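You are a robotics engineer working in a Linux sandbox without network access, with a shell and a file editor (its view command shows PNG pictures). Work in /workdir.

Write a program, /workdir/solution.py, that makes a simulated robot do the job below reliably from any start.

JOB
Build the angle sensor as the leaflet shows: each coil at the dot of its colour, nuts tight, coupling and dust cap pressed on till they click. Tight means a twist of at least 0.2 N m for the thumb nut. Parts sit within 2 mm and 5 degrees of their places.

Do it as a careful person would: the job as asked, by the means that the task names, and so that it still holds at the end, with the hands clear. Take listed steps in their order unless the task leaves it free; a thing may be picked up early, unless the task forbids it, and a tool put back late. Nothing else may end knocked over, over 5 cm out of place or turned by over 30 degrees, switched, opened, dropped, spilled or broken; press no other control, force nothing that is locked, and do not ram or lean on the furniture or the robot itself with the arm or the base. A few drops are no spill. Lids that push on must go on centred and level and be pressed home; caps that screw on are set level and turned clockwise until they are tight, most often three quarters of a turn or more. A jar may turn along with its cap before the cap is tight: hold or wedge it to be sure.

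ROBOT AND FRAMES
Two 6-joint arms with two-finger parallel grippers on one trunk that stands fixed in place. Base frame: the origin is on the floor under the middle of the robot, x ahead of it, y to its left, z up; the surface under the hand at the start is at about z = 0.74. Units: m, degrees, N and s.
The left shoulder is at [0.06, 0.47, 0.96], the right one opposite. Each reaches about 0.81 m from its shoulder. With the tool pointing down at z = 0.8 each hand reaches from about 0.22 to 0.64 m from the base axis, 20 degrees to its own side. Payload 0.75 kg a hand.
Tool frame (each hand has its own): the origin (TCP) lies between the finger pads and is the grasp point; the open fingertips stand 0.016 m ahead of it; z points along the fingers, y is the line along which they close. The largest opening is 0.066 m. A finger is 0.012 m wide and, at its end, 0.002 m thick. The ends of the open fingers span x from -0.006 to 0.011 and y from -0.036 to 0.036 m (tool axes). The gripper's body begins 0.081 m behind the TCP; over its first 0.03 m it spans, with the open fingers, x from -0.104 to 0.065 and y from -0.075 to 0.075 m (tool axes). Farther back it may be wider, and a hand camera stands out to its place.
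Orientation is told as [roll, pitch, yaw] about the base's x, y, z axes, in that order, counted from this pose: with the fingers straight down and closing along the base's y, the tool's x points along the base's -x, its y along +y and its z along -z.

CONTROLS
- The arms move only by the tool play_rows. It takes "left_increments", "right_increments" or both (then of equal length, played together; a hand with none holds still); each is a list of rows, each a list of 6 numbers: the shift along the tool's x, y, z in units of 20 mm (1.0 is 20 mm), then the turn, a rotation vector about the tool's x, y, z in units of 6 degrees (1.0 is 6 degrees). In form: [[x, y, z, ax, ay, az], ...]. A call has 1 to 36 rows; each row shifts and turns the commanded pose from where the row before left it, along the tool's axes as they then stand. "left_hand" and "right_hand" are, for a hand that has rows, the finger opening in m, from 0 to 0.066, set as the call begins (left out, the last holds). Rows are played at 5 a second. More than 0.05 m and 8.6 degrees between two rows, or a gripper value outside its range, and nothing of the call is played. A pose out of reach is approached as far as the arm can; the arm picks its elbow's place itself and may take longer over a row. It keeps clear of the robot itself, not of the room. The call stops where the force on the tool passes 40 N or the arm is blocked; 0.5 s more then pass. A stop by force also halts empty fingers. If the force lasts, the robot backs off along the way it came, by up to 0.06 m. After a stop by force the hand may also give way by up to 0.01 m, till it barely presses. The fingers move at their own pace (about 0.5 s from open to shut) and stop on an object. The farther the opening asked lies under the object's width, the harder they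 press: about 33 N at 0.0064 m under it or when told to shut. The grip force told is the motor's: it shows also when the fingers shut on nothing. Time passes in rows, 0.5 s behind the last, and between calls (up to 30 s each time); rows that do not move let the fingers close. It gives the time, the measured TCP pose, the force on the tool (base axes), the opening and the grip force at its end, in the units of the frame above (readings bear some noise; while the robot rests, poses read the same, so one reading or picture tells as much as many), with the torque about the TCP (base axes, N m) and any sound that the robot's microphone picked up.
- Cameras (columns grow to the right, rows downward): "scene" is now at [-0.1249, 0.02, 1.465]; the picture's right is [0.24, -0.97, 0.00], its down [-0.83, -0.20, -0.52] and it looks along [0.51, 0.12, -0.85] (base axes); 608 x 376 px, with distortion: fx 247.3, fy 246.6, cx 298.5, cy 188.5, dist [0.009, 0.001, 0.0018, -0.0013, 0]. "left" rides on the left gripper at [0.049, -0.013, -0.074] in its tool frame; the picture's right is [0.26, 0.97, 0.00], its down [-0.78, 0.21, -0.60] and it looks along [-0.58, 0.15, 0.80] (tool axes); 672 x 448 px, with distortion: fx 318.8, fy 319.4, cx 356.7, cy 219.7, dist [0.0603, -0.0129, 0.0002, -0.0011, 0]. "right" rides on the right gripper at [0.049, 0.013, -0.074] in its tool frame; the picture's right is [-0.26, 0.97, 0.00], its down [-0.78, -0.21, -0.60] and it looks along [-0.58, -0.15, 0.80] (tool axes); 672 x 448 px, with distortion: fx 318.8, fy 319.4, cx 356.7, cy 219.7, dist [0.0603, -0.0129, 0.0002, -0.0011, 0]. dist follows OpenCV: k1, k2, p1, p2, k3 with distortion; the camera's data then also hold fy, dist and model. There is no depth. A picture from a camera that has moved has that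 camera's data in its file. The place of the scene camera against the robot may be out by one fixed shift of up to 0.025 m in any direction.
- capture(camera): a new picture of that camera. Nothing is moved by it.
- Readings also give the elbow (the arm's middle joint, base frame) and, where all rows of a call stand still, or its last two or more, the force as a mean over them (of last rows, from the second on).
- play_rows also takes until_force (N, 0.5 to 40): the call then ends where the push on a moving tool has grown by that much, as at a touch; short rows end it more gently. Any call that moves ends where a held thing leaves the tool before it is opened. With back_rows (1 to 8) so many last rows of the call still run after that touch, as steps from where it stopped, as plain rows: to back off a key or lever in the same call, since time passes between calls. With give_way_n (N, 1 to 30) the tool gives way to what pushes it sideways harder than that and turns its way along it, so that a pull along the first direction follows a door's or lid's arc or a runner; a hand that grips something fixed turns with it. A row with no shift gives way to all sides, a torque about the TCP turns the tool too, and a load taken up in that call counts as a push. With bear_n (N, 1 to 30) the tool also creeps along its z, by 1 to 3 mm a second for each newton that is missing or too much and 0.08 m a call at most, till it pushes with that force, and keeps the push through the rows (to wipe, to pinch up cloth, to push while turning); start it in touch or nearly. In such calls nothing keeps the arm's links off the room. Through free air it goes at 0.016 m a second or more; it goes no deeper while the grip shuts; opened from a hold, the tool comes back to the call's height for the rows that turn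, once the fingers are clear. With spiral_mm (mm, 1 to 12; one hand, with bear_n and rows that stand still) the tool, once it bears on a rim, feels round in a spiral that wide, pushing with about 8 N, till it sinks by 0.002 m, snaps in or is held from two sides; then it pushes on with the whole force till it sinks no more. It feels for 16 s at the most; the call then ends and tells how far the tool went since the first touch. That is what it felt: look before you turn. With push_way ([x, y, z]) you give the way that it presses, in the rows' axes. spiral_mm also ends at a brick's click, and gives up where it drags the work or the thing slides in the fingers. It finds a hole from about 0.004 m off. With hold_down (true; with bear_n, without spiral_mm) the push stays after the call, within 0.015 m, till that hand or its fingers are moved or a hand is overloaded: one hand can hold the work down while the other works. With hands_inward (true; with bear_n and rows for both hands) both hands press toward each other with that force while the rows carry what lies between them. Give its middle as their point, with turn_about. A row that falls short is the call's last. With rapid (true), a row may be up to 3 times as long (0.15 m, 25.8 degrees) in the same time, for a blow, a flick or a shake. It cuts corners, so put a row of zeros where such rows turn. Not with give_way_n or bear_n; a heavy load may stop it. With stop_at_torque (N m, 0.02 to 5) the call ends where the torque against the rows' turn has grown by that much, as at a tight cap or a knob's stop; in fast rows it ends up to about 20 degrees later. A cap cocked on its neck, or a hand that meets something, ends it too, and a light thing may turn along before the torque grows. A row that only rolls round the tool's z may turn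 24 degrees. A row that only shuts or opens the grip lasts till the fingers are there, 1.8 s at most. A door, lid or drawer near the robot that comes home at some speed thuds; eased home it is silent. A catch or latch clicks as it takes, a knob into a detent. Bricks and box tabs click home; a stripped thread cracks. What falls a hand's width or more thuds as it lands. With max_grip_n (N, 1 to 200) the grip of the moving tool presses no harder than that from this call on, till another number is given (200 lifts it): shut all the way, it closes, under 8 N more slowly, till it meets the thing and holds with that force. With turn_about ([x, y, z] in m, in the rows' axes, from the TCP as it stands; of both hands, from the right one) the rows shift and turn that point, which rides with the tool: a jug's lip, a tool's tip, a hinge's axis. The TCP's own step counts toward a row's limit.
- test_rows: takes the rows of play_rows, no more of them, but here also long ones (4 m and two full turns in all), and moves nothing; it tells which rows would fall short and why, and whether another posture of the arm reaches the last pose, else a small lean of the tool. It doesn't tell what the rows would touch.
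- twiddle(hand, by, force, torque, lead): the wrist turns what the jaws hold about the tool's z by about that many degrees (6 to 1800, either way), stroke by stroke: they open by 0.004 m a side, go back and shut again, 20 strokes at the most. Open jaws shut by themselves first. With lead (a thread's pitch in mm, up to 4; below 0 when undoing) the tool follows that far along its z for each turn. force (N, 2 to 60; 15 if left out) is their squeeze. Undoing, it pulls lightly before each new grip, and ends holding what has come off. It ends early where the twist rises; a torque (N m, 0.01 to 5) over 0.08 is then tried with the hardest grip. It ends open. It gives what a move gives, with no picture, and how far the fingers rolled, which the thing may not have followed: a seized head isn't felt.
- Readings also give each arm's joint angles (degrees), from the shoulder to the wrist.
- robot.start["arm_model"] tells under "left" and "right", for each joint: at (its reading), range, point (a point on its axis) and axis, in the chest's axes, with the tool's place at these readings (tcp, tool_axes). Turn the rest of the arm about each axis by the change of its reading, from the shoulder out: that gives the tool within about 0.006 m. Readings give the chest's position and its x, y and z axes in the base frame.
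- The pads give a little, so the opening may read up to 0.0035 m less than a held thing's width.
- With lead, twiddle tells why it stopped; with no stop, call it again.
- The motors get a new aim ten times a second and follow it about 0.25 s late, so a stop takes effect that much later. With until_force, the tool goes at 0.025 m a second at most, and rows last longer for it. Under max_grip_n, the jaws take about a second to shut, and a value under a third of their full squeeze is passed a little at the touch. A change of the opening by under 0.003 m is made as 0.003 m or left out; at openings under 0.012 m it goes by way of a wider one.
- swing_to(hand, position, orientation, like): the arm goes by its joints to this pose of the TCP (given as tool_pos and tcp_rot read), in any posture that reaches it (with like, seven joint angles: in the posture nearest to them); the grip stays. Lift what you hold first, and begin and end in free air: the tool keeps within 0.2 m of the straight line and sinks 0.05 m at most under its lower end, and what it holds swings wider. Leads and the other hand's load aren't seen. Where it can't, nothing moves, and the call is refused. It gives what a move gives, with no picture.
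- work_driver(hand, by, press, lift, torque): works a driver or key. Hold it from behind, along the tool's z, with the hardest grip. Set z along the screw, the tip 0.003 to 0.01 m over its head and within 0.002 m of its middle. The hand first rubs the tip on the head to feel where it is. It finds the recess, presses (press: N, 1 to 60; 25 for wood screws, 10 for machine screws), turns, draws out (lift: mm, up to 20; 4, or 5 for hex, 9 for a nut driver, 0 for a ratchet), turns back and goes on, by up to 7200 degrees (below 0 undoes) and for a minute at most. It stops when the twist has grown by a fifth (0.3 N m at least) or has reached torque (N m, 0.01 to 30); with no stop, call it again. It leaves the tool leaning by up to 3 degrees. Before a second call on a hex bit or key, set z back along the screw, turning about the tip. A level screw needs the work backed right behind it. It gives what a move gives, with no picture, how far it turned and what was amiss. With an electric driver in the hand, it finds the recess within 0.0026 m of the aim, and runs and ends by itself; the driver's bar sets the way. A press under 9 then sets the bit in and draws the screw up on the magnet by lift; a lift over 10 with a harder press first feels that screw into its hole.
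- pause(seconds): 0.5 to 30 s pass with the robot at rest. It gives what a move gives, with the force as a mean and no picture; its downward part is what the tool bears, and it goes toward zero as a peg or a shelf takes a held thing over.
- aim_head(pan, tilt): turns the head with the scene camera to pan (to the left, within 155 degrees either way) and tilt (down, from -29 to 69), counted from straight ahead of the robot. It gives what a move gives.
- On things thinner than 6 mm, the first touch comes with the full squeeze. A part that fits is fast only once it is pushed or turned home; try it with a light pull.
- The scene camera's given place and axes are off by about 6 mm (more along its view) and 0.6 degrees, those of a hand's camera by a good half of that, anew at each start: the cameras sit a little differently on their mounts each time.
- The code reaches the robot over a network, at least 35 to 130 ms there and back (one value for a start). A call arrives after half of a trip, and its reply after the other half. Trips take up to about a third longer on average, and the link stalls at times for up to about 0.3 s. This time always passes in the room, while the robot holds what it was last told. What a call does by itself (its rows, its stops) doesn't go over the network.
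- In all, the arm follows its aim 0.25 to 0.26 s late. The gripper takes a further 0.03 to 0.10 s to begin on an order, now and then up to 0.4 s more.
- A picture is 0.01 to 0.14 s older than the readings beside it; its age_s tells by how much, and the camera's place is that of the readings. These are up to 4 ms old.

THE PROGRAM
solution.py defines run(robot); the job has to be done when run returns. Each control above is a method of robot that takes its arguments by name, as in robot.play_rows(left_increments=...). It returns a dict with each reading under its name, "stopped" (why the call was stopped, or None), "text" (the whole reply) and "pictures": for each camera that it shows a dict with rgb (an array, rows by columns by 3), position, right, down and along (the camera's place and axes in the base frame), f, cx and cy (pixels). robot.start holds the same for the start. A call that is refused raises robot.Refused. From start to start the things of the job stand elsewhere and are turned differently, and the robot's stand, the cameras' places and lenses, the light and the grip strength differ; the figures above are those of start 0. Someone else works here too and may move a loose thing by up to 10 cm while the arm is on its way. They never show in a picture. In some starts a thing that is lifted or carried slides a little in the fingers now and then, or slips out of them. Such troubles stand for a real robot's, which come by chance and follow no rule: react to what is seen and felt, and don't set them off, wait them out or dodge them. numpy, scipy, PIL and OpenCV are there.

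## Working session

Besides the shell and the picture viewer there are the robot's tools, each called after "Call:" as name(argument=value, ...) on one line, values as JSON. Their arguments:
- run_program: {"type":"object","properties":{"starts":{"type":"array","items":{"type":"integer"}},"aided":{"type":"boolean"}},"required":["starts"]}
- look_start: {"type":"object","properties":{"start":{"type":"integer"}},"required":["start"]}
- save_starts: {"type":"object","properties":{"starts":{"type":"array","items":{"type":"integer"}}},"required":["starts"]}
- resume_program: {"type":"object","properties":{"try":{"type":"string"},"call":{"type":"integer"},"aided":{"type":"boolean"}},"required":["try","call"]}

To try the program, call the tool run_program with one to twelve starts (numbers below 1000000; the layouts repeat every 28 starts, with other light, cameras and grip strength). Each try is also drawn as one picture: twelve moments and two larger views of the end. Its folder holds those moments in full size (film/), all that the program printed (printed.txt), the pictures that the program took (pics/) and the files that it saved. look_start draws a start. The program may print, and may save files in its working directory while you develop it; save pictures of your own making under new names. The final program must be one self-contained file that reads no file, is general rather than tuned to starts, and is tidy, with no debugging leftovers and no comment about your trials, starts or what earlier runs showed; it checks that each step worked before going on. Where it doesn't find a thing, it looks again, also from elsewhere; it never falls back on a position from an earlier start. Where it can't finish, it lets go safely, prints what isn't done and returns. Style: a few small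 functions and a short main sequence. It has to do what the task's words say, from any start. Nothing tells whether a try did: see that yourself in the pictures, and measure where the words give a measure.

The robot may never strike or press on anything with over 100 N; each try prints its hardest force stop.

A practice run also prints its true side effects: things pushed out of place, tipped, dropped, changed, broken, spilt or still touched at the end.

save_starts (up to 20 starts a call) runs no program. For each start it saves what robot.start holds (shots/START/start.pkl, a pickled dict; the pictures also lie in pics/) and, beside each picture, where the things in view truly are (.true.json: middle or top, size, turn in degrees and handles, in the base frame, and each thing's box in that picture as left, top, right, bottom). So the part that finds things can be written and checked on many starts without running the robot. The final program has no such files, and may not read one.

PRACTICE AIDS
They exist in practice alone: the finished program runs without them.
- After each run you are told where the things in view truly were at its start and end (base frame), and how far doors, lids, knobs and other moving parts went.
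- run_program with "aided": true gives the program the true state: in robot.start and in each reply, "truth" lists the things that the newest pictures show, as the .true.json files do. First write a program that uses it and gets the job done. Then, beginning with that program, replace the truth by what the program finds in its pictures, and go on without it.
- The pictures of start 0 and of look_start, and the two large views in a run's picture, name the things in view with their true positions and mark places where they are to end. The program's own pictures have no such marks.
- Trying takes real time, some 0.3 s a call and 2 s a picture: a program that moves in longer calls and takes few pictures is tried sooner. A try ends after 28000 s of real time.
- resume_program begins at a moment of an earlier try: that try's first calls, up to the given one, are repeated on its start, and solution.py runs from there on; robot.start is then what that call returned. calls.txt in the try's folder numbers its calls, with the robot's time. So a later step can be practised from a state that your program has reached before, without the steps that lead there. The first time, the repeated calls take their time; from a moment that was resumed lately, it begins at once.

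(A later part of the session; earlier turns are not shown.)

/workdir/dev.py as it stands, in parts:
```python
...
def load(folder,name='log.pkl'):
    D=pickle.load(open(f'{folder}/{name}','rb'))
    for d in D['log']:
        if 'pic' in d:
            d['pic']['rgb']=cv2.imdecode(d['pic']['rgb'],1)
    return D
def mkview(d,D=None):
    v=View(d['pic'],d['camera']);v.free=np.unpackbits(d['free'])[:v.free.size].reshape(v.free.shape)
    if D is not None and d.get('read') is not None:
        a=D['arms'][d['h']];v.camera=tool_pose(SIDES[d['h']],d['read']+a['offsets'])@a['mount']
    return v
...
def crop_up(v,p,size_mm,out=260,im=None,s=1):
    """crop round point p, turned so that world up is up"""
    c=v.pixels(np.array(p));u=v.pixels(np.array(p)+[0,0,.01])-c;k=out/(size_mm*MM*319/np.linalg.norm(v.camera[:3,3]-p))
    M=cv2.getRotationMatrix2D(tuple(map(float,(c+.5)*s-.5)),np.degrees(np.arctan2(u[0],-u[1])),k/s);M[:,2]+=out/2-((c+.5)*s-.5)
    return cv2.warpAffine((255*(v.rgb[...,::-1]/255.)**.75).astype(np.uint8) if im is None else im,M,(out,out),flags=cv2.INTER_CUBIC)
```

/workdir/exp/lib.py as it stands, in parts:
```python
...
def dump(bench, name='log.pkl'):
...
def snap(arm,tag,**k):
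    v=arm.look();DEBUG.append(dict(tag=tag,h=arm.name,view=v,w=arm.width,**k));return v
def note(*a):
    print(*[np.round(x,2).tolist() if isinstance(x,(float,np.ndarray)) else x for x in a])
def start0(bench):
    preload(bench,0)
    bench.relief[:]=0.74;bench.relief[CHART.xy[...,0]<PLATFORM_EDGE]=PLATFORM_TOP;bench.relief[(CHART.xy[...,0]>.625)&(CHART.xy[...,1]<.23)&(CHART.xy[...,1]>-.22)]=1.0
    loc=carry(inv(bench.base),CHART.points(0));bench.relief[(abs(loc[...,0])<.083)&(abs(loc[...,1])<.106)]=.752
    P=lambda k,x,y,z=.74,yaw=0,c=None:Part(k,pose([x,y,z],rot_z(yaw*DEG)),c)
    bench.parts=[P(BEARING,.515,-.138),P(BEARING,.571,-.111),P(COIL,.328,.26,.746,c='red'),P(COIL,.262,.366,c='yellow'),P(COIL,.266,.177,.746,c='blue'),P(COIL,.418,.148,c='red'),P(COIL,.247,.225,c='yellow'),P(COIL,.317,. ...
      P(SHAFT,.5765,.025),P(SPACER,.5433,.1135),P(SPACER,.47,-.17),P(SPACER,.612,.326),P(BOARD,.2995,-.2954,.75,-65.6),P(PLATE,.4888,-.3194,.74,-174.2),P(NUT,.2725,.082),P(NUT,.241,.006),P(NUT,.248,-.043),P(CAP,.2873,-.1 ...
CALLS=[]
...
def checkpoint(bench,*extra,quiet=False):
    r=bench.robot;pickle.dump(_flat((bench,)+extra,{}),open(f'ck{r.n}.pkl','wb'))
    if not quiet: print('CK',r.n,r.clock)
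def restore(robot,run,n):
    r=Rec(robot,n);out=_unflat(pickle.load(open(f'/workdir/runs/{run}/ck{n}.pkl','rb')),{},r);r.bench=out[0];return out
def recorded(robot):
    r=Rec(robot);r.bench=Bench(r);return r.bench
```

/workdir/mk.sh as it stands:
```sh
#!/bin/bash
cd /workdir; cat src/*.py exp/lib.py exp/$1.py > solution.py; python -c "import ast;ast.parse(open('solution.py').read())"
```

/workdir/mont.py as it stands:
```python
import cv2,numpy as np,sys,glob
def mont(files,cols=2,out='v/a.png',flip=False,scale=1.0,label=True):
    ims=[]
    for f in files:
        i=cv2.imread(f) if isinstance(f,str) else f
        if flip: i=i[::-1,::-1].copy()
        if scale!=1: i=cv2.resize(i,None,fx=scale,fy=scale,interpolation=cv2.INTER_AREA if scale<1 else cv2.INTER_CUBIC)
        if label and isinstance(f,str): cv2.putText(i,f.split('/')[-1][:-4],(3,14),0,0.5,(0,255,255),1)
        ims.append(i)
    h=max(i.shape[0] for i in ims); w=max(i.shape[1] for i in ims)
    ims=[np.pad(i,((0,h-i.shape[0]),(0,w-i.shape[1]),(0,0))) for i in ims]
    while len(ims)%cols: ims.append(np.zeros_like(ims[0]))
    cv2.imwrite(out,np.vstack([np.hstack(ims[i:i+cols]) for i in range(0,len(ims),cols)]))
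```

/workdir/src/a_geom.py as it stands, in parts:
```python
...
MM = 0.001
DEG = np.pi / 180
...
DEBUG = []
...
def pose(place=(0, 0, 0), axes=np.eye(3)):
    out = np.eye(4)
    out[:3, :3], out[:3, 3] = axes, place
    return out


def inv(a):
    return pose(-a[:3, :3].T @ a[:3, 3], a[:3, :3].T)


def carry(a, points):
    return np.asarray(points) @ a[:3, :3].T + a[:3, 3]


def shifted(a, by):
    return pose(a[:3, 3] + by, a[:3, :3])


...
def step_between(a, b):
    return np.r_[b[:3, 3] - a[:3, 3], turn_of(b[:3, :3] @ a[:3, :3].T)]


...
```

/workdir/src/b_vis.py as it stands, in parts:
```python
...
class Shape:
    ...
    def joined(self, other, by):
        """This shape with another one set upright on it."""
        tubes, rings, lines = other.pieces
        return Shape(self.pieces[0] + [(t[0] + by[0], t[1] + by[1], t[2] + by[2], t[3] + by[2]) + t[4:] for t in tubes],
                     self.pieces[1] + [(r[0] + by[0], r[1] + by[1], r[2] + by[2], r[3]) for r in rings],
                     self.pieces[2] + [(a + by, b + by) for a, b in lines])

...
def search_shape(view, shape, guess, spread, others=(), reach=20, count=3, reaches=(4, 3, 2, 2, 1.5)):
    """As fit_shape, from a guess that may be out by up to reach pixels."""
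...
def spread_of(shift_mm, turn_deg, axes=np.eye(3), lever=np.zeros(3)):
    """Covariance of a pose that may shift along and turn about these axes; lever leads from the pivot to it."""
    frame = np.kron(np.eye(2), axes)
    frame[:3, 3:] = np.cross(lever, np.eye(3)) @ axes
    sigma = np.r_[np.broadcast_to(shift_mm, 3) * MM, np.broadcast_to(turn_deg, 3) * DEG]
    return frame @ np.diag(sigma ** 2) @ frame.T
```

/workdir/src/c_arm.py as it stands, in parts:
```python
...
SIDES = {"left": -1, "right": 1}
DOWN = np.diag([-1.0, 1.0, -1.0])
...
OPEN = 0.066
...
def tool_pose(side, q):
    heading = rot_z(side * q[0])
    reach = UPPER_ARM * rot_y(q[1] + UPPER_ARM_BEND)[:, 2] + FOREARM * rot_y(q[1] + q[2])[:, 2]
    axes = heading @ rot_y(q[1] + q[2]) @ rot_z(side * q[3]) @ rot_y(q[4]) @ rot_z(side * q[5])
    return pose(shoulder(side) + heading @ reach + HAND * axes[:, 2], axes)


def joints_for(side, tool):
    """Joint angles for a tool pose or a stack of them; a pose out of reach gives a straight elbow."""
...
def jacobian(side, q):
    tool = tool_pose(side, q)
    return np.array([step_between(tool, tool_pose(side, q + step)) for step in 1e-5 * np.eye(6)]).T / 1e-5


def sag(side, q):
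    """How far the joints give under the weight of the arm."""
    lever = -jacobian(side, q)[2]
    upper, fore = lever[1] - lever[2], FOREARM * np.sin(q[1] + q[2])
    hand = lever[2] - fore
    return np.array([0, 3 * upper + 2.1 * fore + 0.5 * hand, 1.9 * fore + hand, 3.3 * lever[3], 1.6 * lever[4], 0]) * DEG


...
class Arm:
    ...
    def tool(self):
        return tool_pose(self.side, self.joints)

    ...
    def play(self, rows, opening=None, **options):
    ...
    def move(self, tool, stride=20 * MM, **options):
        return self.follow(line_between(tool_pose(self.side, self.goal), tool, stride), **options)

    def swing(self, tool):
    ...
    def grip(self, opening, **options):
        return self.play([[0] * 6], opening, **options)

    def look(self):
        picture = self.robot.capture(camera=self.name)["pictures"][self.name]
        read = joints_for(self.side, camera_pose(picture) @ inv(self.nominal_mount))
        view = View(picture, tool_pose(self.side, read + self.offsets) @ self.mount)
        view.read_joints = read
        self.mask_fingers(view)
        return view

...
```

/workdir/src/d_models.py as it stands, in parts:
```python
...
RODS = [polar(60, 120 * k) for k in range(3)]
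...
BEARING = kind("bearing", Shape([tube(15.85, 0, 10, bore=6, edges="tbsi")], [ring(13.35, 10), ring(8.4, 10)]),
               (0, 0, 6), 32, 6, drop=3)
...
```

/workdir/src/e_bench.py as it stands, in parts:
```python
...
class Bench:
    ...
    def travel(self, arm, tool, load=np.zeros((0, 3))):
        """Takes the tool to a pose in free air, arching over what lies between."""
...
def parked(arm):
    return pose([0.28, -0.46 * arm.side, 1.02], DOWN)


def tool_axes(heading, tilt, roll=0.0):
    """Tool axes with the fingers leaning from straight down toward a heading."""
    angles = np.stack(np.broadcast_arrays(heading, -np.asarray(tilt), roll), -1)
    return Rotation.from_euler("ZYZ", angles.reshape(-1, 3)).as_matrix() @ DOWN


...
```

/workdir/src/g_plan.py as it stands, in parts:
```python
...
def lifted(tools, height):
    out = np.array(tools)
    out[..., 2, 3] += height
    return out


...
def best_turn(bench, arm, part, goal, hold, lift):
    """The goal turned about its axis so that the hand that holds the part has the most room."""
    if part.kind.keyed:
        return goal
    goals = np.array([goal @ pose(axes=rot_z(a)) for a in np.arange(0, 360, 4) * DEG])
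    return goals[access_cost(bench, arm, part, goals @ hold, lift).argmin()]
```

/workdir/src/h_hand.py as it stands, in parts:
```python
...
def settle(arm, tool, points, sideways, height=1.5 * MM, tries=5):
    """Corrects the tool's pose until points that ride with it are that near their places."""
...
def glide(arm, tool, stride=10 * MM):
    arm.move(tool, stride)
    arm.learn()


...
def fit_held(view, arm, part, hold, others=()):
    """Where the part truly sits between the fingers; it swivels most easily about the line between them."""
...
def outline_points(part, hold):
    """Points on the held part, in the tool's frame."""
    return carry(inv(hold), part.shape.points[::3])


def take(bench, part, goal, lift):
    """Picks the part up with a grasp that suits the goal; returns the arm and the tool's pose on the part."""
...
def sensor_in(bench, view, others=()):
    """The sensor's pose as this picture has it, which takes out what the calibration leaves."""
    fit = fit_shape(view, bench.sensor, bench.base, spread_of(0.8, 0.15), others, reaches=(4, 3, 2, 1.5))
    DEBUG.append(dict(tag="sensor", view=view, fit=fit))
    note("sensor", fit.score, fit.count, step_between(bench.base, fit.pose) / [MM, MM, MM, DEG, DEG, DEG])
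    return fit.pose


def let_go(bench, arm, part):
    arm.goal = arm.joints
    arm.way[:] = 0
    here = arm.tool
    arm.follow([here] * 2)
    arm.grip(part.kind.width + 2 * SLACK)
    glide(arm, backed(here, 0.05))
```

```bash
cd /workdir && cat > t22.py <<'EOF'
exec(open('dev.py').read())
ims=[]
for n in (0,21):
    D=load(f'runs/010_start{n}')
    L=[d for d in D['log'] if d['tag']=='base']
    L.sort(key=lambda d:np.linalg.norm(d['camera'][:3,3]-D['base'][:3,3]))
    for d in L[:3]:
        v=mkview(d,D);ims.append(crop_up(v,d['fit'][0][:3,3]*0+D['base'][:3,3]+[0,0,.003],60,300))
D=load('runs/013_start0')
for d in D['log']:
    if d['tag'] in('a','b'):
        v=mkview(d,D);ims.append(crop_up(v,D['base'][:3,3]+[0,0,.003],60,300))
cv2.imwrite('v/a.png',np.vstack([np.hstack(ims[:4]),np.hstack(ims[4:8])]))
EOF
python t22.py; ls v | head -50; ls start0 start0/pics
```

```text
a.png
b.png
c.png
start0:
pics

start0/pics:
000_left.json
000_left.png
000_right.json
000_right.png
000_scene.json
000_scene.png
```

View /workdir/v/a.png

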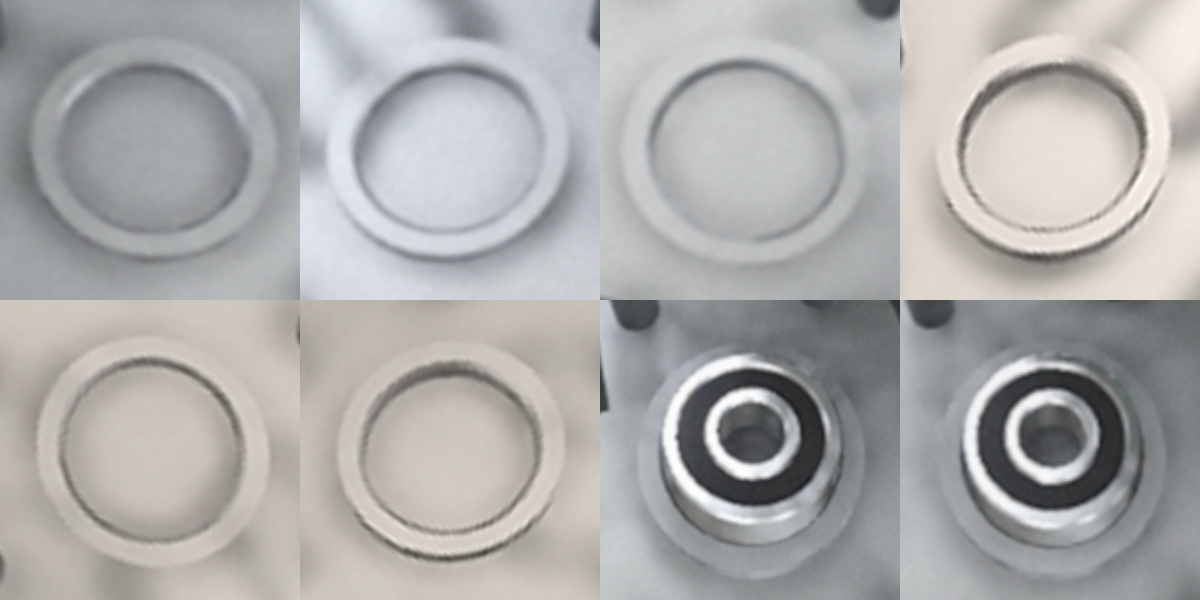

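```bash
cd /workdir && cat > t23.py <<'EOF'
exec(open('dev.py').read())
def rows(run):
    D=pickle.load(open(f'runs/{run}/log.pkl','rb'));out=[]
    for c in D['calls']:
        r=c['reply']
        if c['name']!='play_rows' or c['cmd'] is None: continue
        for h,s in SIDES.items():
            if h+'_increments' not in c['args']: continue
            T=pose(r[h+'_tool_pos'],Rotation.from_euler("xyz", r[h+"_tcp_rot"], degrees=True).as_matrix() @ DOWN)
            q=joints_for(s,T);qc=joints_for(s,c['cmd'][h]);tau=jacobian(s,q).T@np.r_[r[h+'_ft_force'],r[h+'_wrist_torque']]
            out.append((c['n'],s,q,qc,tau,r['stopped']))
    return out
if __name__=='__main__':
    R=rows(sys.argv[1])
    for n,s,q,qc,tau,st in R: print(n,(qc-q+sag(s,q))/DEG,tau,'S' if st else '')
    R=[r for r in R if not r[5]]
    e=np.array([(r[3]-r[2]+sag(r[1],r[2]))/DEG for r in R]);t=np.array([r[4] for r in R])
    for j in range(6):
        p=np.polyfit(e[:,j],t[:,j],1);print(j,p,np.std(t[:,j]-np.polyval(p,e[:,j])))
EOF
python t23.py 013_start0; python - <<'EOF'
import pickle
D=pickle.load(open('/workdir/runs/013_start0/log.pkl','rb'))
print([c for c in D['calls'] if c['reply']['stopped']][0]['reply']['text'])
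EOF
```

```text
3 [-0.12 -0.32  0.49 -0.16 -0.09 -0.09] [ 0.07 -0.17 -1.82  0.08 -0.91  0.08] 
4 [ 0.11  1.24 -1.15  0.05  0.26  0.63] [-1.17  1.2   3.33 -0.36  2.61 -0.07] 
6 [-0.27  1.16 -1.07  0.15  0.43  0.27] [ 0.1   1.43  3.44  0.08  2.55 -0.03] 
7 [-0.21  1.03  0.14  0.37  0.04 -0.55] [ 0.34 -1.68 -1.43  0.06 -0.55  0.03] 
8 [ 0.11 -0.33  0.35  0.2  -0.08 -0.62] [-0.1  -0.86 -2.42 -0.1  -1.91  0.06] 
9 [ 0.13 -0.21 -0.17  0.02  0.24 -0.34] [ 0.34 -0.22 -0.62  0.09 -0.55  0.09] 
10 [ 0.21 -0.85 -0.64 -0.06 -0.02 -0.48] [-0.39  2.83  1.81 -0.01  0.32  0.06] 
12 [ 0.04  1.45 -1.65  0.05  0.68  0.33] [-0.24  1.34  3.41 -0.04  3.   -0.09] 
13 [-0.27  0.89 -0.3   0.04 -0.34  0.2 ] [ 0.18  1.03  2.62  0.    2.39 -0.09] 
15 [-0.29  0.92 -0.4   0.12 -0.21 -0.49] [0.21 2.12 3.93 0.13 3.19 0.1 ] 
16 [-0.31  1.47  0.01  0.27 -0.07 -0.44] [ 0.7  -3.84 -1.57  0.19  0.41  0.09] 
17 [-0.12  0.32 -0.12  0.12 -0.12 -0.31] [ 0.33 -0.06  1.33  0.11  1.46  0.02] 
18 [-0.12  0.33 -0.19  0.    0.55 -0.31] [ 0.32 -1.19 -2.38  0.05 -1.98  0.01] 
19 [-0.28 -1.05 -0.03 -0.04 -0.13  0.  ] [ 0.26  1.98  1.17  0.13  0.18 -0.05] 
21 [-0.18 -0.52 -0.01 -0.07  0.28 -0.02] [ 0.29 -0.25 -1.92  0.09 -2.12  0.04] 
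22 [-0.22  1.28 -0.12 -0.11  0.37  0.  ] [ 0.01 -1.53 -0.94 -0.02 -0.17  0.03] 
23 [ 0.25  0.99 -0.08  0.13 -0.29  0.04] [-0.73  0.71  3.38 -0.21  3.4  -0.04] 
24 [ 0.34 -0.2   0.57  0.36 -0.35 -0.07] [-0.58 -2.7  -3.81 -0.3  -2.71  0.09] 
25 [ 0.44  1.19 -0.2   0.34 -0.18 -0.31] [-0.6   0.77  3.19 -0.21  3.12  0.07] 
26 [ 0.53  1.14  0.75  0.35 -0.45 -0.5 ] [-0.91 -2.35 -0.16 -0.25  1.16  0.14] 
27 [ 0.64  1.2   0.76  0.28 -0.35 -0.49] [-1.15 -5.46 -3.25 -0.33 -0.52  0.16] 
28 [ 0.77  2.04  0.77  0.22 -0.94 -0.5 ] [ -0.56 -10.05  -5.06  -0.32  -0.     0.11] 
29 [ 0.72  2.93  0.43  0.33 -1.23 -0.54] [ -0.74 -11.81  -5.17  -0.39   0.86   0.13] 
30 [ 0.68  3.81  0.49  0.42 -2.25 -0.58] [-0.13 -2.76 -1.71 -0.08 -0.36 -0.02] S
31 [ 0.71  1.23  2.76  0.34 -3.33  0.02] [ 0.13  2.15  1.18  0.03  0.09 -0.09] 
32 [ 0.7   1.36  2.75  0.32 -3.36 -0.29] [ 0.61  1.53  0.04  0.2  -0.88 -0.1 ] 
0 [-0.79 -0.03] 0.43826069427829834
1 [-2.08  0.55] 2.9578107200738932
2 [-1.13  0.1 ] 2.5148018585641134
3 [-0.4   0.01] 0.17131505047850468
4 [0.23 0.58] 1.7721965927385341
5 [-0.18 -0.  ] 0.053907421412443486
clock: 40.8
left_tool_pos: [0.28, 0.4602, 1.0222]
left_tcp_rot: [-0.2, -0.6, -0.9]
left_ft_force: [-0.8, 0.1, -0.8]
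left_wrist_torque: [0.07, 0.0, -0.04]
left_width: 0.066
left_gripper_force: 0.0
left_joint angles: [2.4, -26.4, 0.0, 122.7, 0.1, 83.1, 1.5]
left_elbow: [-0.02, 0.4729, 1.2552]
right_tool_pos: [0.4179, -0.0, 0.7898]
right_tcp_rot: [2.6, 1.3, -106.1]
right_ft_force: [1.3, 1.3, 4.2]
right_wrist_torque: [-0.02, 0.03, 0.02]
right_width: 0.022
right_gripper_force: 0.1
right_joint angles: [53.4, 60.5, 0.0, 42.3, -2.0, 75.0, 159.9]
right_elbow: [0.2331, -0.2371, 1.0561]
right joints allow a turn about the tool's z of: [10.0, -330.0]
chest position: [-0.0001, 0.0001, 0.9601]
chest axes: [[1.0, 0.0, 0.0001], [0.0, 1.0, 0.0], [-0.0001, 0.0, 1.0]]
head pan, tilt: [13.7, 58.5]
stops so far: 1, the hardest at 40 N
stopped in row 3 (right hand): the force on the tool passed its limit at 40 N (the readings are from after the stop); the commanded pose is now the measured one
```

```bash
cd /workdir && cat > t24.py <<'EOF'
exec(open('dev.py').read())
A=[];b=[];info=[]
for run in sys.argv[1:]:
    D=pickle.load(open(f'runs/{run}/log.pkl','rb'))
    for c in D['calls']:
        r=c['reply']
        if r['stopped']: break
        if c['name']!='play_rows' or c['cmd'] is None: continue
        for h,s in SIDES.items():
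            if h+'_increments' not in c['args']: continue
            T=pose(r[h+'_tool_pos'],Rotation.from_euler("xyz", r[h+"_tcp_rot"], degrees=True).as_matrix() @ DOWN)
            q=joints_for(s,T);e=(joints_for(s,c['cmd'][h])-q+sag(s,q))/DEG
            A.append(-np.linalg.inv(jacobian(s,q)).T*e);b.append(np.r_[r[h+'_ft_force'],r[h+'_wrist_torque']]);info.append(c['n'])
A=np.array(A);b=np.array(b)
K=np.linalg.lstsq(A[:,:3].reshape(-1,6),b[:,:3].ravel(),rcond=None)[0];print(K)
for n,a,y in zip(info,A,b): print(n,y,a@K)
EOF
python t24.py 013_start0
```

```text
[  -0.12    0.89    0.85 -131.11   -0.4     0.86]
3 [ 4.9   0.8   2.5   0.    0.08 -0.08] [  2.07   2.27   0.6  -21.73  -1.13  -0.51]
4 [-8.8  -9.2   1.4  -0.05  0.09  0.07] [-9.26 -8.4   1.29  6.83  2.36  0.74]
6 [-10.6   -7.6    1.6    0.03  -0.04   0.03] [-7.88 -6.7   2.51 17.75 11.54  0.4 ]
7 [ 1.9   2.2   2.   -0.04 -0.01 -0.03] [ 0.58  1.36  3.28 40.62 32.18 -0.45]
8 [ 7.5   5.4  -1.9  -0.02 -0.1  -0.06] [ 4.27  4.34  0.24 21.61 18.4  -0.54]
9 [ 1.2   1.8  -0.6   0.03 -0.16 -0.08] [-0.22  0.52 -0.11  1.82  1.57 -0.3 ]
10 [-1.2  -1.6  -4.6   0.06 -0.02 -0.06] [-2.01 -0.79 -1.72 -6.21 -5.38 -0.28]
12 [ -8.8  -12.6    1.4    0.06   0.     0.09] [-12.81 -19.2    0.62   7.38   2.9    0.79]
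13 [-7.2  -9.2   1.7  -0.09  0.01  0.09] [-4.68 -7.52  0.75  5.07  3.79  0.46]
15 [-10.3  -12.7    1.1    0.02  -0.08  -0.1 ] [-5.44 -7.62  1.06 11.42 12.35  0.13]
16 [-2.2  -0.7   7.2  -0.1   0.01 -0.09] [-2.58 -6.09  2.49 22.43 28.6   0.93]
17 [-5.3  -6.    2.3   0.08 -0.09 -0.02] [-1.09 -2.35  0.55  9.99 12.78  0.31]
18 [ 5.6   8.3  -1.   -0.02 -0.02 -0.01] [-1.86 -1.8   0.77  0.27 -0.12 -0.25]
19 [-0.9  -0.6  -3.2   0.06  0.01  0.05] [ 3.28  4.74 -1.08 -3.95 -3.55 -0.18]
21 [ 6.    8.8  -1.9   0.01 -0.01 -0.04] [ 1.55  3.3  -0.24 -6.34 -7.22 -0.47]
22 [ 0.6   0.9   2.4  -0.07  0.02 -0.03] [ -5.75  -5.95   1.51  -7.63 -12.9   -0.6 ]
23 [ -9.5  -14.6    3.7    0.05  -0.03   0.04] [-3.27 -5.57  1.24 11.79 13.77  0.49]
24 [ 9.1  10.6   0.7  -0.13 -0.05 -0.1 ] [ 7.26  5.72  0.6  27.84 40.78  1.4 ]
25 [ -9.   -13.3    3.2    0.    -0.11  -0.07] [-2.9  -6.71  1.91 28.33 36.14  1.09]
26 [-2.4  -5.3   5.7  -0.05  0.02 -0.14] [ 2.9   1.19  2.17 27.89 38.63  1.  ]
27 [ 3.3   1.6   8.6  -0.13  0.12 -0.17] [ 2.32  1.25  2.18 22.24 30.88  0.72]
28 [ 0.7  -0.3  17.2  -0.17  0.01 -0.12] [-1.84 -3.83  2.62 18.27 22.88  0.6 ]
29 [-1.7  -3.9  21.5  -0.21  0.03 -0.14] [ -5.65 -11.06   3.67  29.28  35.14   1.39]
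```

```bash
cd /workdir && cat > exp/e9.py <<'EOF'
def resync(arm):
    arm.command=arm.reading;arm.goal=arm.joints;arm.way[:]=0;arm.bias[:]=0
def insert(bench,arm,part,hold,seat,reach,holes=((0,0),),err=(0,0,0)):
    k=part.kind;goal=best_turn(bench,arm,part,bench.base@seat,hold,reach+.02);seat=inv(bench.base)@goal
    bench.travel(arm,lifted(goal@hold,reach+.025),outline_points(part,hold))
    base=bench.base
    glide(arm,lifted(base@seat@hold,reach+.008))
    v=arm.look();hold,f=fit_held(v,arm,part,hold,[(bench.sensor,base)]);base=sensor_in(bench,v,[(part.shape,f.pose)])
    pts=carry(inv(hold),np.c_[np.array(holes)*MM,np.zeros(len(holes))]);home=base@seat@hold
    def state(tag):
        m=(carry(arm.tool,pts)-carry(home,pts))/MM;note(tag,m[:,:2].ravel(),m[:,2],np.array(arm.reply[arm.name+'_ft_force']),arm.reply['clock'],arm.reply['text'].split('\n')[-1][:300] );return m[:,2].mean()*MM
    hov=shifted(lifted(home,reach+.003),np.array(err)*MM)
    glide(arm,hov,3*MM);settle(arm,hov,pts,1*MM,1.5*MM,4)
    checkpoint(bench,arm,part,hold,home,pts)
    arm.play([[0]*6]*3,bear_n=10,spiral_mm=4,push_way=(-arm.tool[2,:3]).tolist());z=state('spiral')
    resync(arm)
    v=arm.look();fit_held(v,arm,part,hold,[(bench.sensor,base)])
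    if z>reach-.003: raise Mishap
    arm.move(lifted(home,-.002),4*MM);state('down')
    let_go(bench,arm,part);arm.grip(OPEN)
    v=arm.look();f=search_shape(v,part.shape,base@seat,spread_of([1,1,4],[2,2,.5]),[(bench.sensor,base)],reach=10);DEBUG.append(dict(tag='placed',view=v,fit=f,kind=k.name))
    note('PLACED',f.score,step_between(base@seat,f.pose)/[MM,MM,MM,DEG,DEG,DEG],arm.reply['clock'])
    bench.sensor=bench.sensor.joined(part.shape,seat[:3,3])
    arm.swing(lifted(arm.tool,.03))
    checkpoint(bench)
def mount(bench,part,at,z,reach,**kw):
    seat=pose(np.array([*at,z])*MM)
    arm,hold=take(bench,part,bench.base@seat,reach*MM+.02);insert(bench,arm,part,hold,seat,reach*MM,**kw)
def run(robot):
    bench,=restore(robot,'013_start0',19);P=bench.parts
    bench.sensor=bench.sensor.joined(BEARING.shape,[0,0,.004])
    try:
        mount(bench,P[8],(0,0),4,10,err=(2,0,0))
        for i in range(3): mount(bench,P[9+i],RODS[i],0,57.4,err=(0,i,0))
    except Mishap: pass
    finally: dump(bench)
EOF
./mk.sh e9
```

```text
(no output)
```

Call:
resume_program(try="013_start0", call=19)

```text
start 0: the program ran to its end; ended at 80 s after 24 calls; force stops 0; side effects: as rotor is still touched; picture: runs/014_start0/film.png
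truly, at the start (base frame, m): coil middle [0.328, 0.26, 0.759], turned 67.0 degrees; coil middle [0.262, 0.366, 0.753], turned -124.0 degrees; coil middle [0.266, 0.177, 0.759], turned -90.0 degrees; coil middle [0.418, 0.148, 0.753], turned 80.0 degrees; coil middle [0.247, 0.225, 0.753], turned 107.0 degrees; coil middle [0.317, 0.411, 0.753], turned -1.0 degrees; ball bearing middle [0.517, -0.137, 0.745], turned -89.0 degrees; ball bearing middle [0.573, -0.11, 0.745], turned 113.0 degrees; magnet shaft middle [0.578, 0.025, 0.779], turned -77.0 degrees; spacer middle [0.544, 0.114, 0.759], turned -112.0 degrees; spacer middle [0.472, -0.169, 0.759], turned 136.0 degrees; spacer middle [0.612, 0.326, 0.759], turned 155.0 degrees; round circuit board middle [0.302, -0.296, 0.763], turned -155.0 degrees; end plate middle [0.491, -0.318, 0.751], turned 96.0 degrees; thumb nut middle [0.273, 0.082, 0.747], turned -62.0 degrees; thumb nut middle [0.241, 0.006, 0.747], turned -85.0 degrees
truly, at the end (base frame, m): coil middle [0.328, 0.26, 0.759], turned 67.0 degrees; coil middle [0.262, 0.366, 0.753], turned -124.0 degrees; coil middle [0.266, 0.177, 0.759], turned -90.0 degrees; coil middle [0.418, 0.148, 0.753], turned 80.0 degrees; coil middle [0.247, 0.225, 0.753], turned 107.0 degrees; coil middle [0.317, 0.411, 0.753], turned -1.0 degrees; ball bearing middle [0.42, 0.0, 0.769], turned -82.0 degrees; ball bearing middle [0.573, -0.11, 0.745], turned 113.0 degrees; magnet shaft middle [0.426, -0.005, 0.814], turned -76.0 degrees; spacer middle [0.544, 0.114, 0.759], turned -112.0 degrees; spacer middle [0.472, -0.169, 0.759], turned 136.0 degrees; spacer middle [0.612, 0.326, 0.759], turned 155.0 degrees; round circuit board middle [0.302, -0.296, 0.763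], turned -155.0 degrees; end plate middle [0.491, -0.318, 0.751], turned 96.0 degrees; thumb nut middle [0.273, 0.082, 0.747], turned -62.0 degrees; thumb nut middle [0.241, 0.006, 0.747], turned -85.0 degrees
take shaft left 0.98 33.0
loose 0.69 162 [0.32, -0.39, -0.74, 0.06, -0.34, -0.01]
settle 2 [0.21, 1.14, -0.26]
settle 5 [-0.16, -1.48, 2.61]
gripped 11.0 16.3
held 0.76 164 [0.46, 0.93, -0.77, -0.24, 0.64, 0.21]
held 0.65 163 [-0.13, -0.05, -0.1, 0.06, -0.29, -0.01]
sensor 0.78 231 [-0.2, 0.51, -0.45, 0.23, -0.03, 0.13]
settle 2 [0.18, 0.25, 0.26]
CK 41 62.4
spiral [7.15, -7.23] [7.85] [-0.6, -4.4, 8.4] 80.2 head pan, tilt: [13.7, 58.5]
held 0.67 165 [0.39, -0.75, -3.68, 0.48, 2.79, -0.63]
```

```bash
cd /workdir && python - <<'EOF'
import pickle
D=pickle.load(open('/workdir/runs/014_start0/log.pkl','rb'))
for c in D['calls'][-3:-1]: print(c['args'],c['reply']['text'])
EOF
```

```text
{'left_increments': [[0.02, -0.14, -0.07, 0.04, -0.0, -0.08]]} clock: 62.4
left_tool_pos: [0.4214, 0.0014, 0.845]
left_tcp_rot: [0.5, -33.7, -18.8]
left_ft_force: [-5.5, 10.4, -1.0]
left_wrist_torque: [-0.07, -0.05, -0.04]
left_width: 0.011
left_gripper_force: 19.4
left_joint angles: [59.5, 40.1, 0.0, 77.6, -34.0, 41.1, 62.7]
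left_elbow: [0.1809, 0.2637, 1.151]
right_tool_pos: [0.2823, -0.4664, 1.0232]
right_tcp_rot: [-2.9, -1.2, 6.0]
right_ft_force: [2.6, 0.4, 0.9]
right_wrist_torque: [-0.05, -0.07, -0.1]
right_width: 0.04
right_gripper_force: 0.1
right_joint angles: [3.6, -26.6, 0.0, 122.8, -2.9, 82.5, -2.1]
right_elbow: [-0.0211, -0.4751, 1.2549]
left joints allow a turn about the tool's z of: [230.0, -110.0]
chest position: [0.0, 0.0001, 0.9601]
chest axes: [[1.0, 0.0, 0.0], [0.0, 1.0, 0.0], [0.0, 0.0, 1.0]]
head pan, tilt: [13.7, 58.5]
{'left_increments': [[0, 0, 0, 0, 0, 0], [0, 0, 0, 0, 0, 0], [0, 0, 0, 0, 0, 0]], 'bear_n': 10, 'spiral_mm': 4, 'push_way': [0.5557029590158302, 0.0011222358736925019, 0.83138015487964]} clock: 80.2
left_tool_pos: [0.4249, -0.0034, 0.8395]
left_tcp_rot: [-1.5, -35.7, -19.5]
left_ft_force: [-0.6, -4.4, 8.4]
left_mean force: [-1.22, -1.0, 7.49]
left_wrist_torque: [0.09, 0.16, 0.13]
left_width: 0.011
left_gripper_force: 19.5
left_joint angles: [59.1, 40.3, 0.0, 79.3, -36.4, 36.2, 64.3]
left_elbow: [0.1829, 0.2641, 1.1498]
right_tool_pos: [0.2823, -0.4664, 1.0232]
right_tcp_rot: [-2.9, -1.2, 6.0]
right_ft_force: [3.0, 0.6, 0.4]
right_mean force: [2.93, 1.1, 1.23]
right_wrist_torque: [0.0, -0.08, -0.08]
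right_width: 0.04
right_gripper_force: 0.1
right_joint angles: [3.6, -26.6, 0.0, 122.8, -2.9, 82.5, -2.1]
right_elbow: [-0.0211, -0.4751, 1.2549]
left joints allow a turn about the tool's z of: [240.0, -110.0]
the left tool went since the first touch: [0.0022, -0.0011, -0.003]
chest position: [-0.0002, 0.0001, 0.9601]
chest axes: [[1.0, 0.0, 0.0002], [0.0, 1.0, 0.0], [-0.0002, 0.0, 1.0]]
head pan, tilt: [13.7, 58.5]
```

```bash
cd /workdir && cat > exp/e10.py <<'EOF'
def run(robot):
    bench=recorded(robot);start0(bench);P=bench.parts
    try:
        for a in bench.arms: a.swing(parked(a))
        arm=bench.arms[0];arm.grip(0)
        for (x,y),tilt,sw in (((.45,.42),0,0),((.45,.42),20,0),((.5,.42),35,0),((.5,.45),25,50),((.5,.45),25,-50),((.66,.46),40,0),((.66,.46),30,-30),((.62,.46),10,0)):
            ax=tool_axes(sw*DEG,tilt*DEG)[0];t=pose(np.array([x,y,.742])-ax@[.004,0,.016],ax)
            arm.swing(lifted(t,.05));glide(arm,lifted(t,.005));b=arm.bias.copy();arm.bias[:]=0;arm.move(lifted(t,.005))
            for d in (.003,.008,.014,.02,.028,.036,.02,.008):
                arm.move(lifted(t,-d),4*MM);f=np.array(arm.reply['left_ft_force']);CALLS[-1]['press']=d
                if arm.reply['stopped'] or np.linalg.norm(f)>27: break
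            note(tilt,sw,d,f,arm.reply['stopped'] or '')
            arm.move(lifted(t,.04))
    finally: dump(bench)
EOF
./mk.sh e10
```

```text
(no output)
```

Call:
run_program(starts=[0])

```text
start 0: the program ran to its end; ended at 70 s after 56 calls; force stops 0; side effects: none; picture: runs/015_start0/film.png
truly, at the start (base frame, m): coil middle [0.328, 0.26, 0.759], turned 67.0 degrees; coil middle [0.262, 0.366, 0.753], turned -124.0 degrees; coil middle [0.266, 0.177, 0.759], turned -90.0 degrees; coil middle [0.418, 0.148, 0.753], turned 80.0 degrees; coil middle [0.247, 0.225, 0.753], turned 107.0 degrees; coil middle [0.317, 0.411, 0.753], turned -1.0 degrees; ball bearing middle [0.517, -0.137, 0.745], turned -89.0 degrees; ball bearing middle [0.573, -0.11, 0.745], turned 113.0 degrees; magnet shaft middle [0.578, 0.025, 0.779], turned -77.0 degrees; spacer middle [0.544, 0.114, 0.759], turned -112.0 degrees; spacer middle [0.472, -0.169, 0.759], turned 136.0 degrees; spacer middle [0.612, 0.326, 0.759], turned 155.0 degrees; round circuit board middle [0.302, -0.296, 0.763], turned -155.0 degrees; end plate middle [0.491, -0.318, 0.751], turned 96.0 degrees; thumb nut middle [0.273, 0.082, 0.747], turned -62.0 degrees; thumb nut middle [0.241, 0.006, 0.747], turned -85.0 degrees
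truly, at the end (base frame, m): coil middle [0.328, 0.26, 0.759], turned 67.0 degrees; coil middle [0.262, 0.366, 0.753], turned -124.0 degrees; coil middle [0.266, 0.177, 0.759], turned -90.0 degrees; coil middle [0.418, 0.148, 0.753], turned 80.0 degrees; coil middle [0.247, 0.225, 0.753], turned 107.0 degrees; coil middle [0.317, 0.411, 0.753], turned -1.0 degrees; ball bearing middle [0.517, -0.137, 0.745], turned -89.0 degrees; ball bearing middle [0.573, -0.11, 0.745], turned 113.0 degrees; magnet shaft middle [0.578, 0.025, 0.779], turned -77.0 degrees; spacer middle [0.544, 0.114, 0.759], turned -112.0 degrees; spacer middle [0.472, -0.169, 0.759], turned 136.0 degrees; spacer middle [0.612, 0.326, 0.759], turned 155.0 degrees; round circuit board middle [0.302, -0.296, 0.763], turned -155.0 degrees; end plate middle [0.491, -0.318, 0.751], turned 96.0 degrees; thumb nut middle [0.273, 0.082, 0.747], turned -62.0 degrees; thumb nut middle [0.241, 0.006, 0.747], turned -85.0 degrees
0 0 0.01 [-16.0, 0.7, 27.4] 
20 0 0.01 [-16.6, 0.1, 28.8] 
35 0 0.01 [-23.5, 2.6, 30.1] 
25 50 0.01 [-17.7, 0.4, 23.2] 
25 -50 0.01 [-23.4, 1.4, 32.1] 
40 0 0.01 [-20.9, 1.9, 21.1] 
30 -30 0.01 [-24.1, -0.1, 20.5] 
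10 0 0.02 [-26.5, 1.2, 24.0]
```

```bash
cd /workdir && cat > t25.py <<'EOF'
exec(open('dev.py').read())
D=pickle.load(open(f'runs/015_start0/log.pkl','rb'));h='left';s=-1;off=D['arms'][h]['offsets']
prev=None
for c in D['calls']:
    r=c['reply']
    T=pose(r[h+'_tool_pos'],Rotation.from_euler("xyz", r[h+"_tcp_rot"], degrees=True).as_matrix() @ DOWN)
    q=joints_for(s,T);tip=carry(tool_pose(s,q+off),[.004,0,.016])
    if 'press' in c:
        e=(joints_for(s,c['cmd'][h])-q+sag(s,q))/DEG
        if c['press']==.003: t0=prev;print()
        J=jacobian(s,q);Jp=J[:3]+np.cross(J[3:].T,T[:3,:3]@[.004,0,.016]).T
        print(round(c['press']*1000),'tip',np.round((tip-[t0[0],t0[1],.74])/MM,1),'e',e,'JtF',-Jp.T@r[h+'_ft_force'],'F',r[h+'_ft_force'])
    prev=tip
EOF
python t25.py
```

```text
3 tip [ 0.1 -0.7 -0.1] e [-0.3   0.77  0.31 -0.12 -0.24  0.01] JtF [-0.26  1.36  1.06 -0.1   0.25 -0.  ] F [1.1, -0.8, 2.8]
8 tip [ 0.4 -0.6 -0.6] e [-0.24  1.44  0.08 -0.2  -0.81  0.12] JtF [-0.39  4.13 -0.36 -0.14 -1.53 -0.  ] F [-6.9, -0.1, 14.3]
14 tip [ 1.  -0.5 -1.2] e [-0.33  2.16 -0.24  0.06 -1.6  -0.16] JtF [-0.53  7.28 -1.97 -0.19 -3.54  0.  ] F [-16.0, 0.7, 27.4]

3 tip [ 0.5 -0.1  1.3] e [-0.17  1.   -0.3  -0.32 -0.39  0.54] JtF [-0.82  2.39 -1.35 -0.11 -0.68 -0.  ] F [-7.9, -1.1, 10.3]
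8 tip [0.9 0.1 0.9] e [-0.32  1.83 -0.41  0.3  -1.04 -0.08] JtF [-0.78  7.76 -1.47 -0.1  -1.19  0.  ] F [-16.6, 0.1, 28.8]

3 tip [ 1.  -0.2  2.3] e [-0.05  1.19 -0.38  0.1   0.49  0.14] JtF [ 0.38  5.1  -2.16 -0.11  0.18  0.01] F [-14.9, 2.5, 18.9]
8 tip [ 1.4 -0.1  1.9] e [ 0.01  2.01 -0.63  0.12  0.76  0.22] JtF [ 0.01  8.22 -3.24 -0.13  0.32  0.01] F [-23.5, 2.6, 30.1]

3 tip [-2.1  1.3  1.4] e [-0.3   1.07 -0.46 -0.6  -0.53  0.61] JtF [ 0.02  2.35 -2.23 -0.31 -1.76  0.03] F [-10.6, 0.5, 10.7]
8 tip [-1.8  1.4  1.1] e [-0.5   1.67 -0.57 -0.31 -1.15  0.38] JtF [-0.16  6.24 -2.51 -0.31 -2.95  0.06] F [-17.7, 0.4, 23.2]

3 tip [0.7 0.3 1.6] e [-0.23  1.   -0.38  0.13 -0.27 -0.4 ] JtF [-0.25  1.9  -1.66  0.18 -1.32 -0.03] F [-8.1, -0.2, 8.4]
8 tip [1.  0.4 1.3] e [-0.05  1.66 -0.42  0.39 -0.91 -0.69] JtF [ 0.04  5.32 -1.67  0.17 -2.13 -0.04] F [-13.7, 0.7, 19.0]
14 tip [1.2 0.8 1. ] e [ 0.21  2.49 -0.63  0.37 -1.55 -0.59] JtF [ 0.17  8.94 -2.93  0.33 -3.6  -0.07] F [-23.4, 1.4, 32.1]

3 tip [0.6 0.4 2.2] e [-0.04  1.62 -0.61  1.58  0.08 -1.49] JtF [ 0.55  4.77 -1.    0.02 -0.76  0.01] F [-14.2, 1.1, 13.2]
8 tip [1.  0.5 1.9] e [-0.12  2.18 -0.62  1.78 -0.02 -1.65] JtF [ 0.98  8.01 -0.9   0.04 -0.94  0.01] F [-20.9, 1.9, 21.1]

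3 tip [-1.2 -0.2  1.8] e [ 0.16  0.9  -0.18  0.56 -0.32 -0.81] JtF [-0.15  0.46 -2.25  0.22 -1.59 -0.02] F [-10.3, -0.1, 4.5]
8 tip [-0.5 -0.2  1.9] e [ 0.31  1.39 -0.22  0.05 -0.74 -0.21] JtF [ 0.13  4.15 -0.71  0.03 -1.52 -0.02] F [-12.4, 0.4, 11.4]
14 tip [-0.2 -0.   1.5] e [ 0.38  2.07 -0.43  0.07 -1.11 -0.4 ] JtF [-0.26  7.06 -1.96  0.05 -3.13 -0.05] F [-24.1, -0.1, 20.5]

3 tip [ 0.2 -0.2  1.9] e [-0.12  1.07 -0.61  0.2  -0.   -0.5 ] JtF [-0.12 -0.21 -1.72 -0.04 -1.29 -0.  ] F [-6.4, -0.1, 2.1]
8 tip [-0.  -0.2 -0.1] e [-0.12  1.34 -0.49  0.2  -0.59 -0.5 ] JtF [ 0.41  1.25 -3.26  0.12 -3.02  0.  ] F [-15.5, 1.0, 8.3]
14 tip [ 0.2 -0.1 -0.3] e [-0.11  1.96 -0.45  0.19 -1.25 -0.43] JtF [ 0.02  5.92 -0.79  0.01 -2.72  0.  ] F [-15.4, 0.3, 16.6]
20 tip [ 0.4 -0.  -0.6] e [-0.12  2.62 -0.52  0.2  -1.84 -0.44] JtF [ 0.42  7.62 -2.7   0.13 -4.84  0.  ] F [-26.5, 1.2, 24.0]
```

```bash
cd /workdir && cat > exp/e11.py <<'EOF'
def insert(bench,arm,part,hold,seat,reach,holes=((0,0),),N=12):
    k=part.kind;goal=best_turn(bench,arm,part,bench.base@seat,hold,reach+.02);seat=inv(bench.base)@goal
    bench.travel(arm,lifted(goal@hold,reach+.025),outline_points(part,hold))
    base=bench.base
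    glide(arm,lifted(base@seat@hold,reach+.008))
    rng=np.random.default_rng(1)
    def look():
        v=arm.look();h,f=fit_held(v,arm,part,hold,[(bench.sensor,bench.base)]);b=sensor_in(bench,v,[(part.shape,f.pose)])
        return h,b,carry(inv(h),np.c_[np.array(holes)*MM,np.zeros(len(holes))]),b@seat@h
    def miss(): return (carry(arm.tool,pts)-carry(home,pts))/MM-[0,0,reach/MM]
    for n in range(40):
        if n%4==0: hold,base,pts,home=look()
        off=np.r_[rng.uniform(-1.5,1.5,2)*(1 if n<N else .4),0]*MM
        hov=shifted(lifted(home,reach+.003),off)
        glide(arm,hov,3*MM);settle(arm,hov,pts,1.0*MM,1.2*MM,3);m0=miss()
        arm.move(lifted(hov,-.007),2*MM);m=miss()
        note('>',np.round(m0[:,:2].ravel(),1),np.round(m[:,:2].ravel(),1),np.round(m[:,2],1),np.round(arm.reply[arm.name+'_ft_force']),'IN' if m[:,2].mean()<-2.3 else '')
        if n>=N and m[:,2].mean()<-2.3: break
        arm.move(lifted(hov,.003),3*MM)
    else: snap(arm,'fail');raise Mishap
    arm.move(lifted(home,-.002),4*MM);note('down',miss()+[0,0,reach/MM],arm.reply[arm.name+'_ft_force'])
    let_go(bench,arm,part);arm.grip(OPEN)
    v=arm.look();f=search_shape(v,part.shape,base@seat,spread_of([1,1,4],[2,2,.5]),[(bench.sensor,base)],reach=10);DEBUG.append(dict(tag='placed',view=v,fit=f,kind=k.name))
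    note('PLACED',f.score,step_between(base@seat,f.pose)/[MM,MM,MM,DEG,DEG,DEG],arm.reply['clock'])
    bench.sensor=bench.sensor.joined(part.shape,seat[:3,3])
    checkpoint(bench)
def mount(bench,part,at,z,reach,**kw):
    seat=pose(np.array([*at,z])*MM)
    arm,hold=take(bench,part,bench.base@seat,reach*MM+.02);insert(bench,arm,part,hold,seat,reach*MM,**kw)
_note=note
def note(*a):
    if a[0]!='settle': _note(*a)
def run(robot):
    bench,=restore(robot,'013_start0',19);P=bench.parts
    bench.sensor=bench.sensor.joined(BEARING.shape,[0,0,.004])
    try:
        mount(bench,P[8],(0,0),4,10)
        for i in range(3): mount(bench,P[9+i],RODS[i],0,57.4,N=12 if i==1 else 0)
    except Mishap: pass
    finally: dump(bench)
EOF
./mk.sh e11
```

```text
(no output)
```

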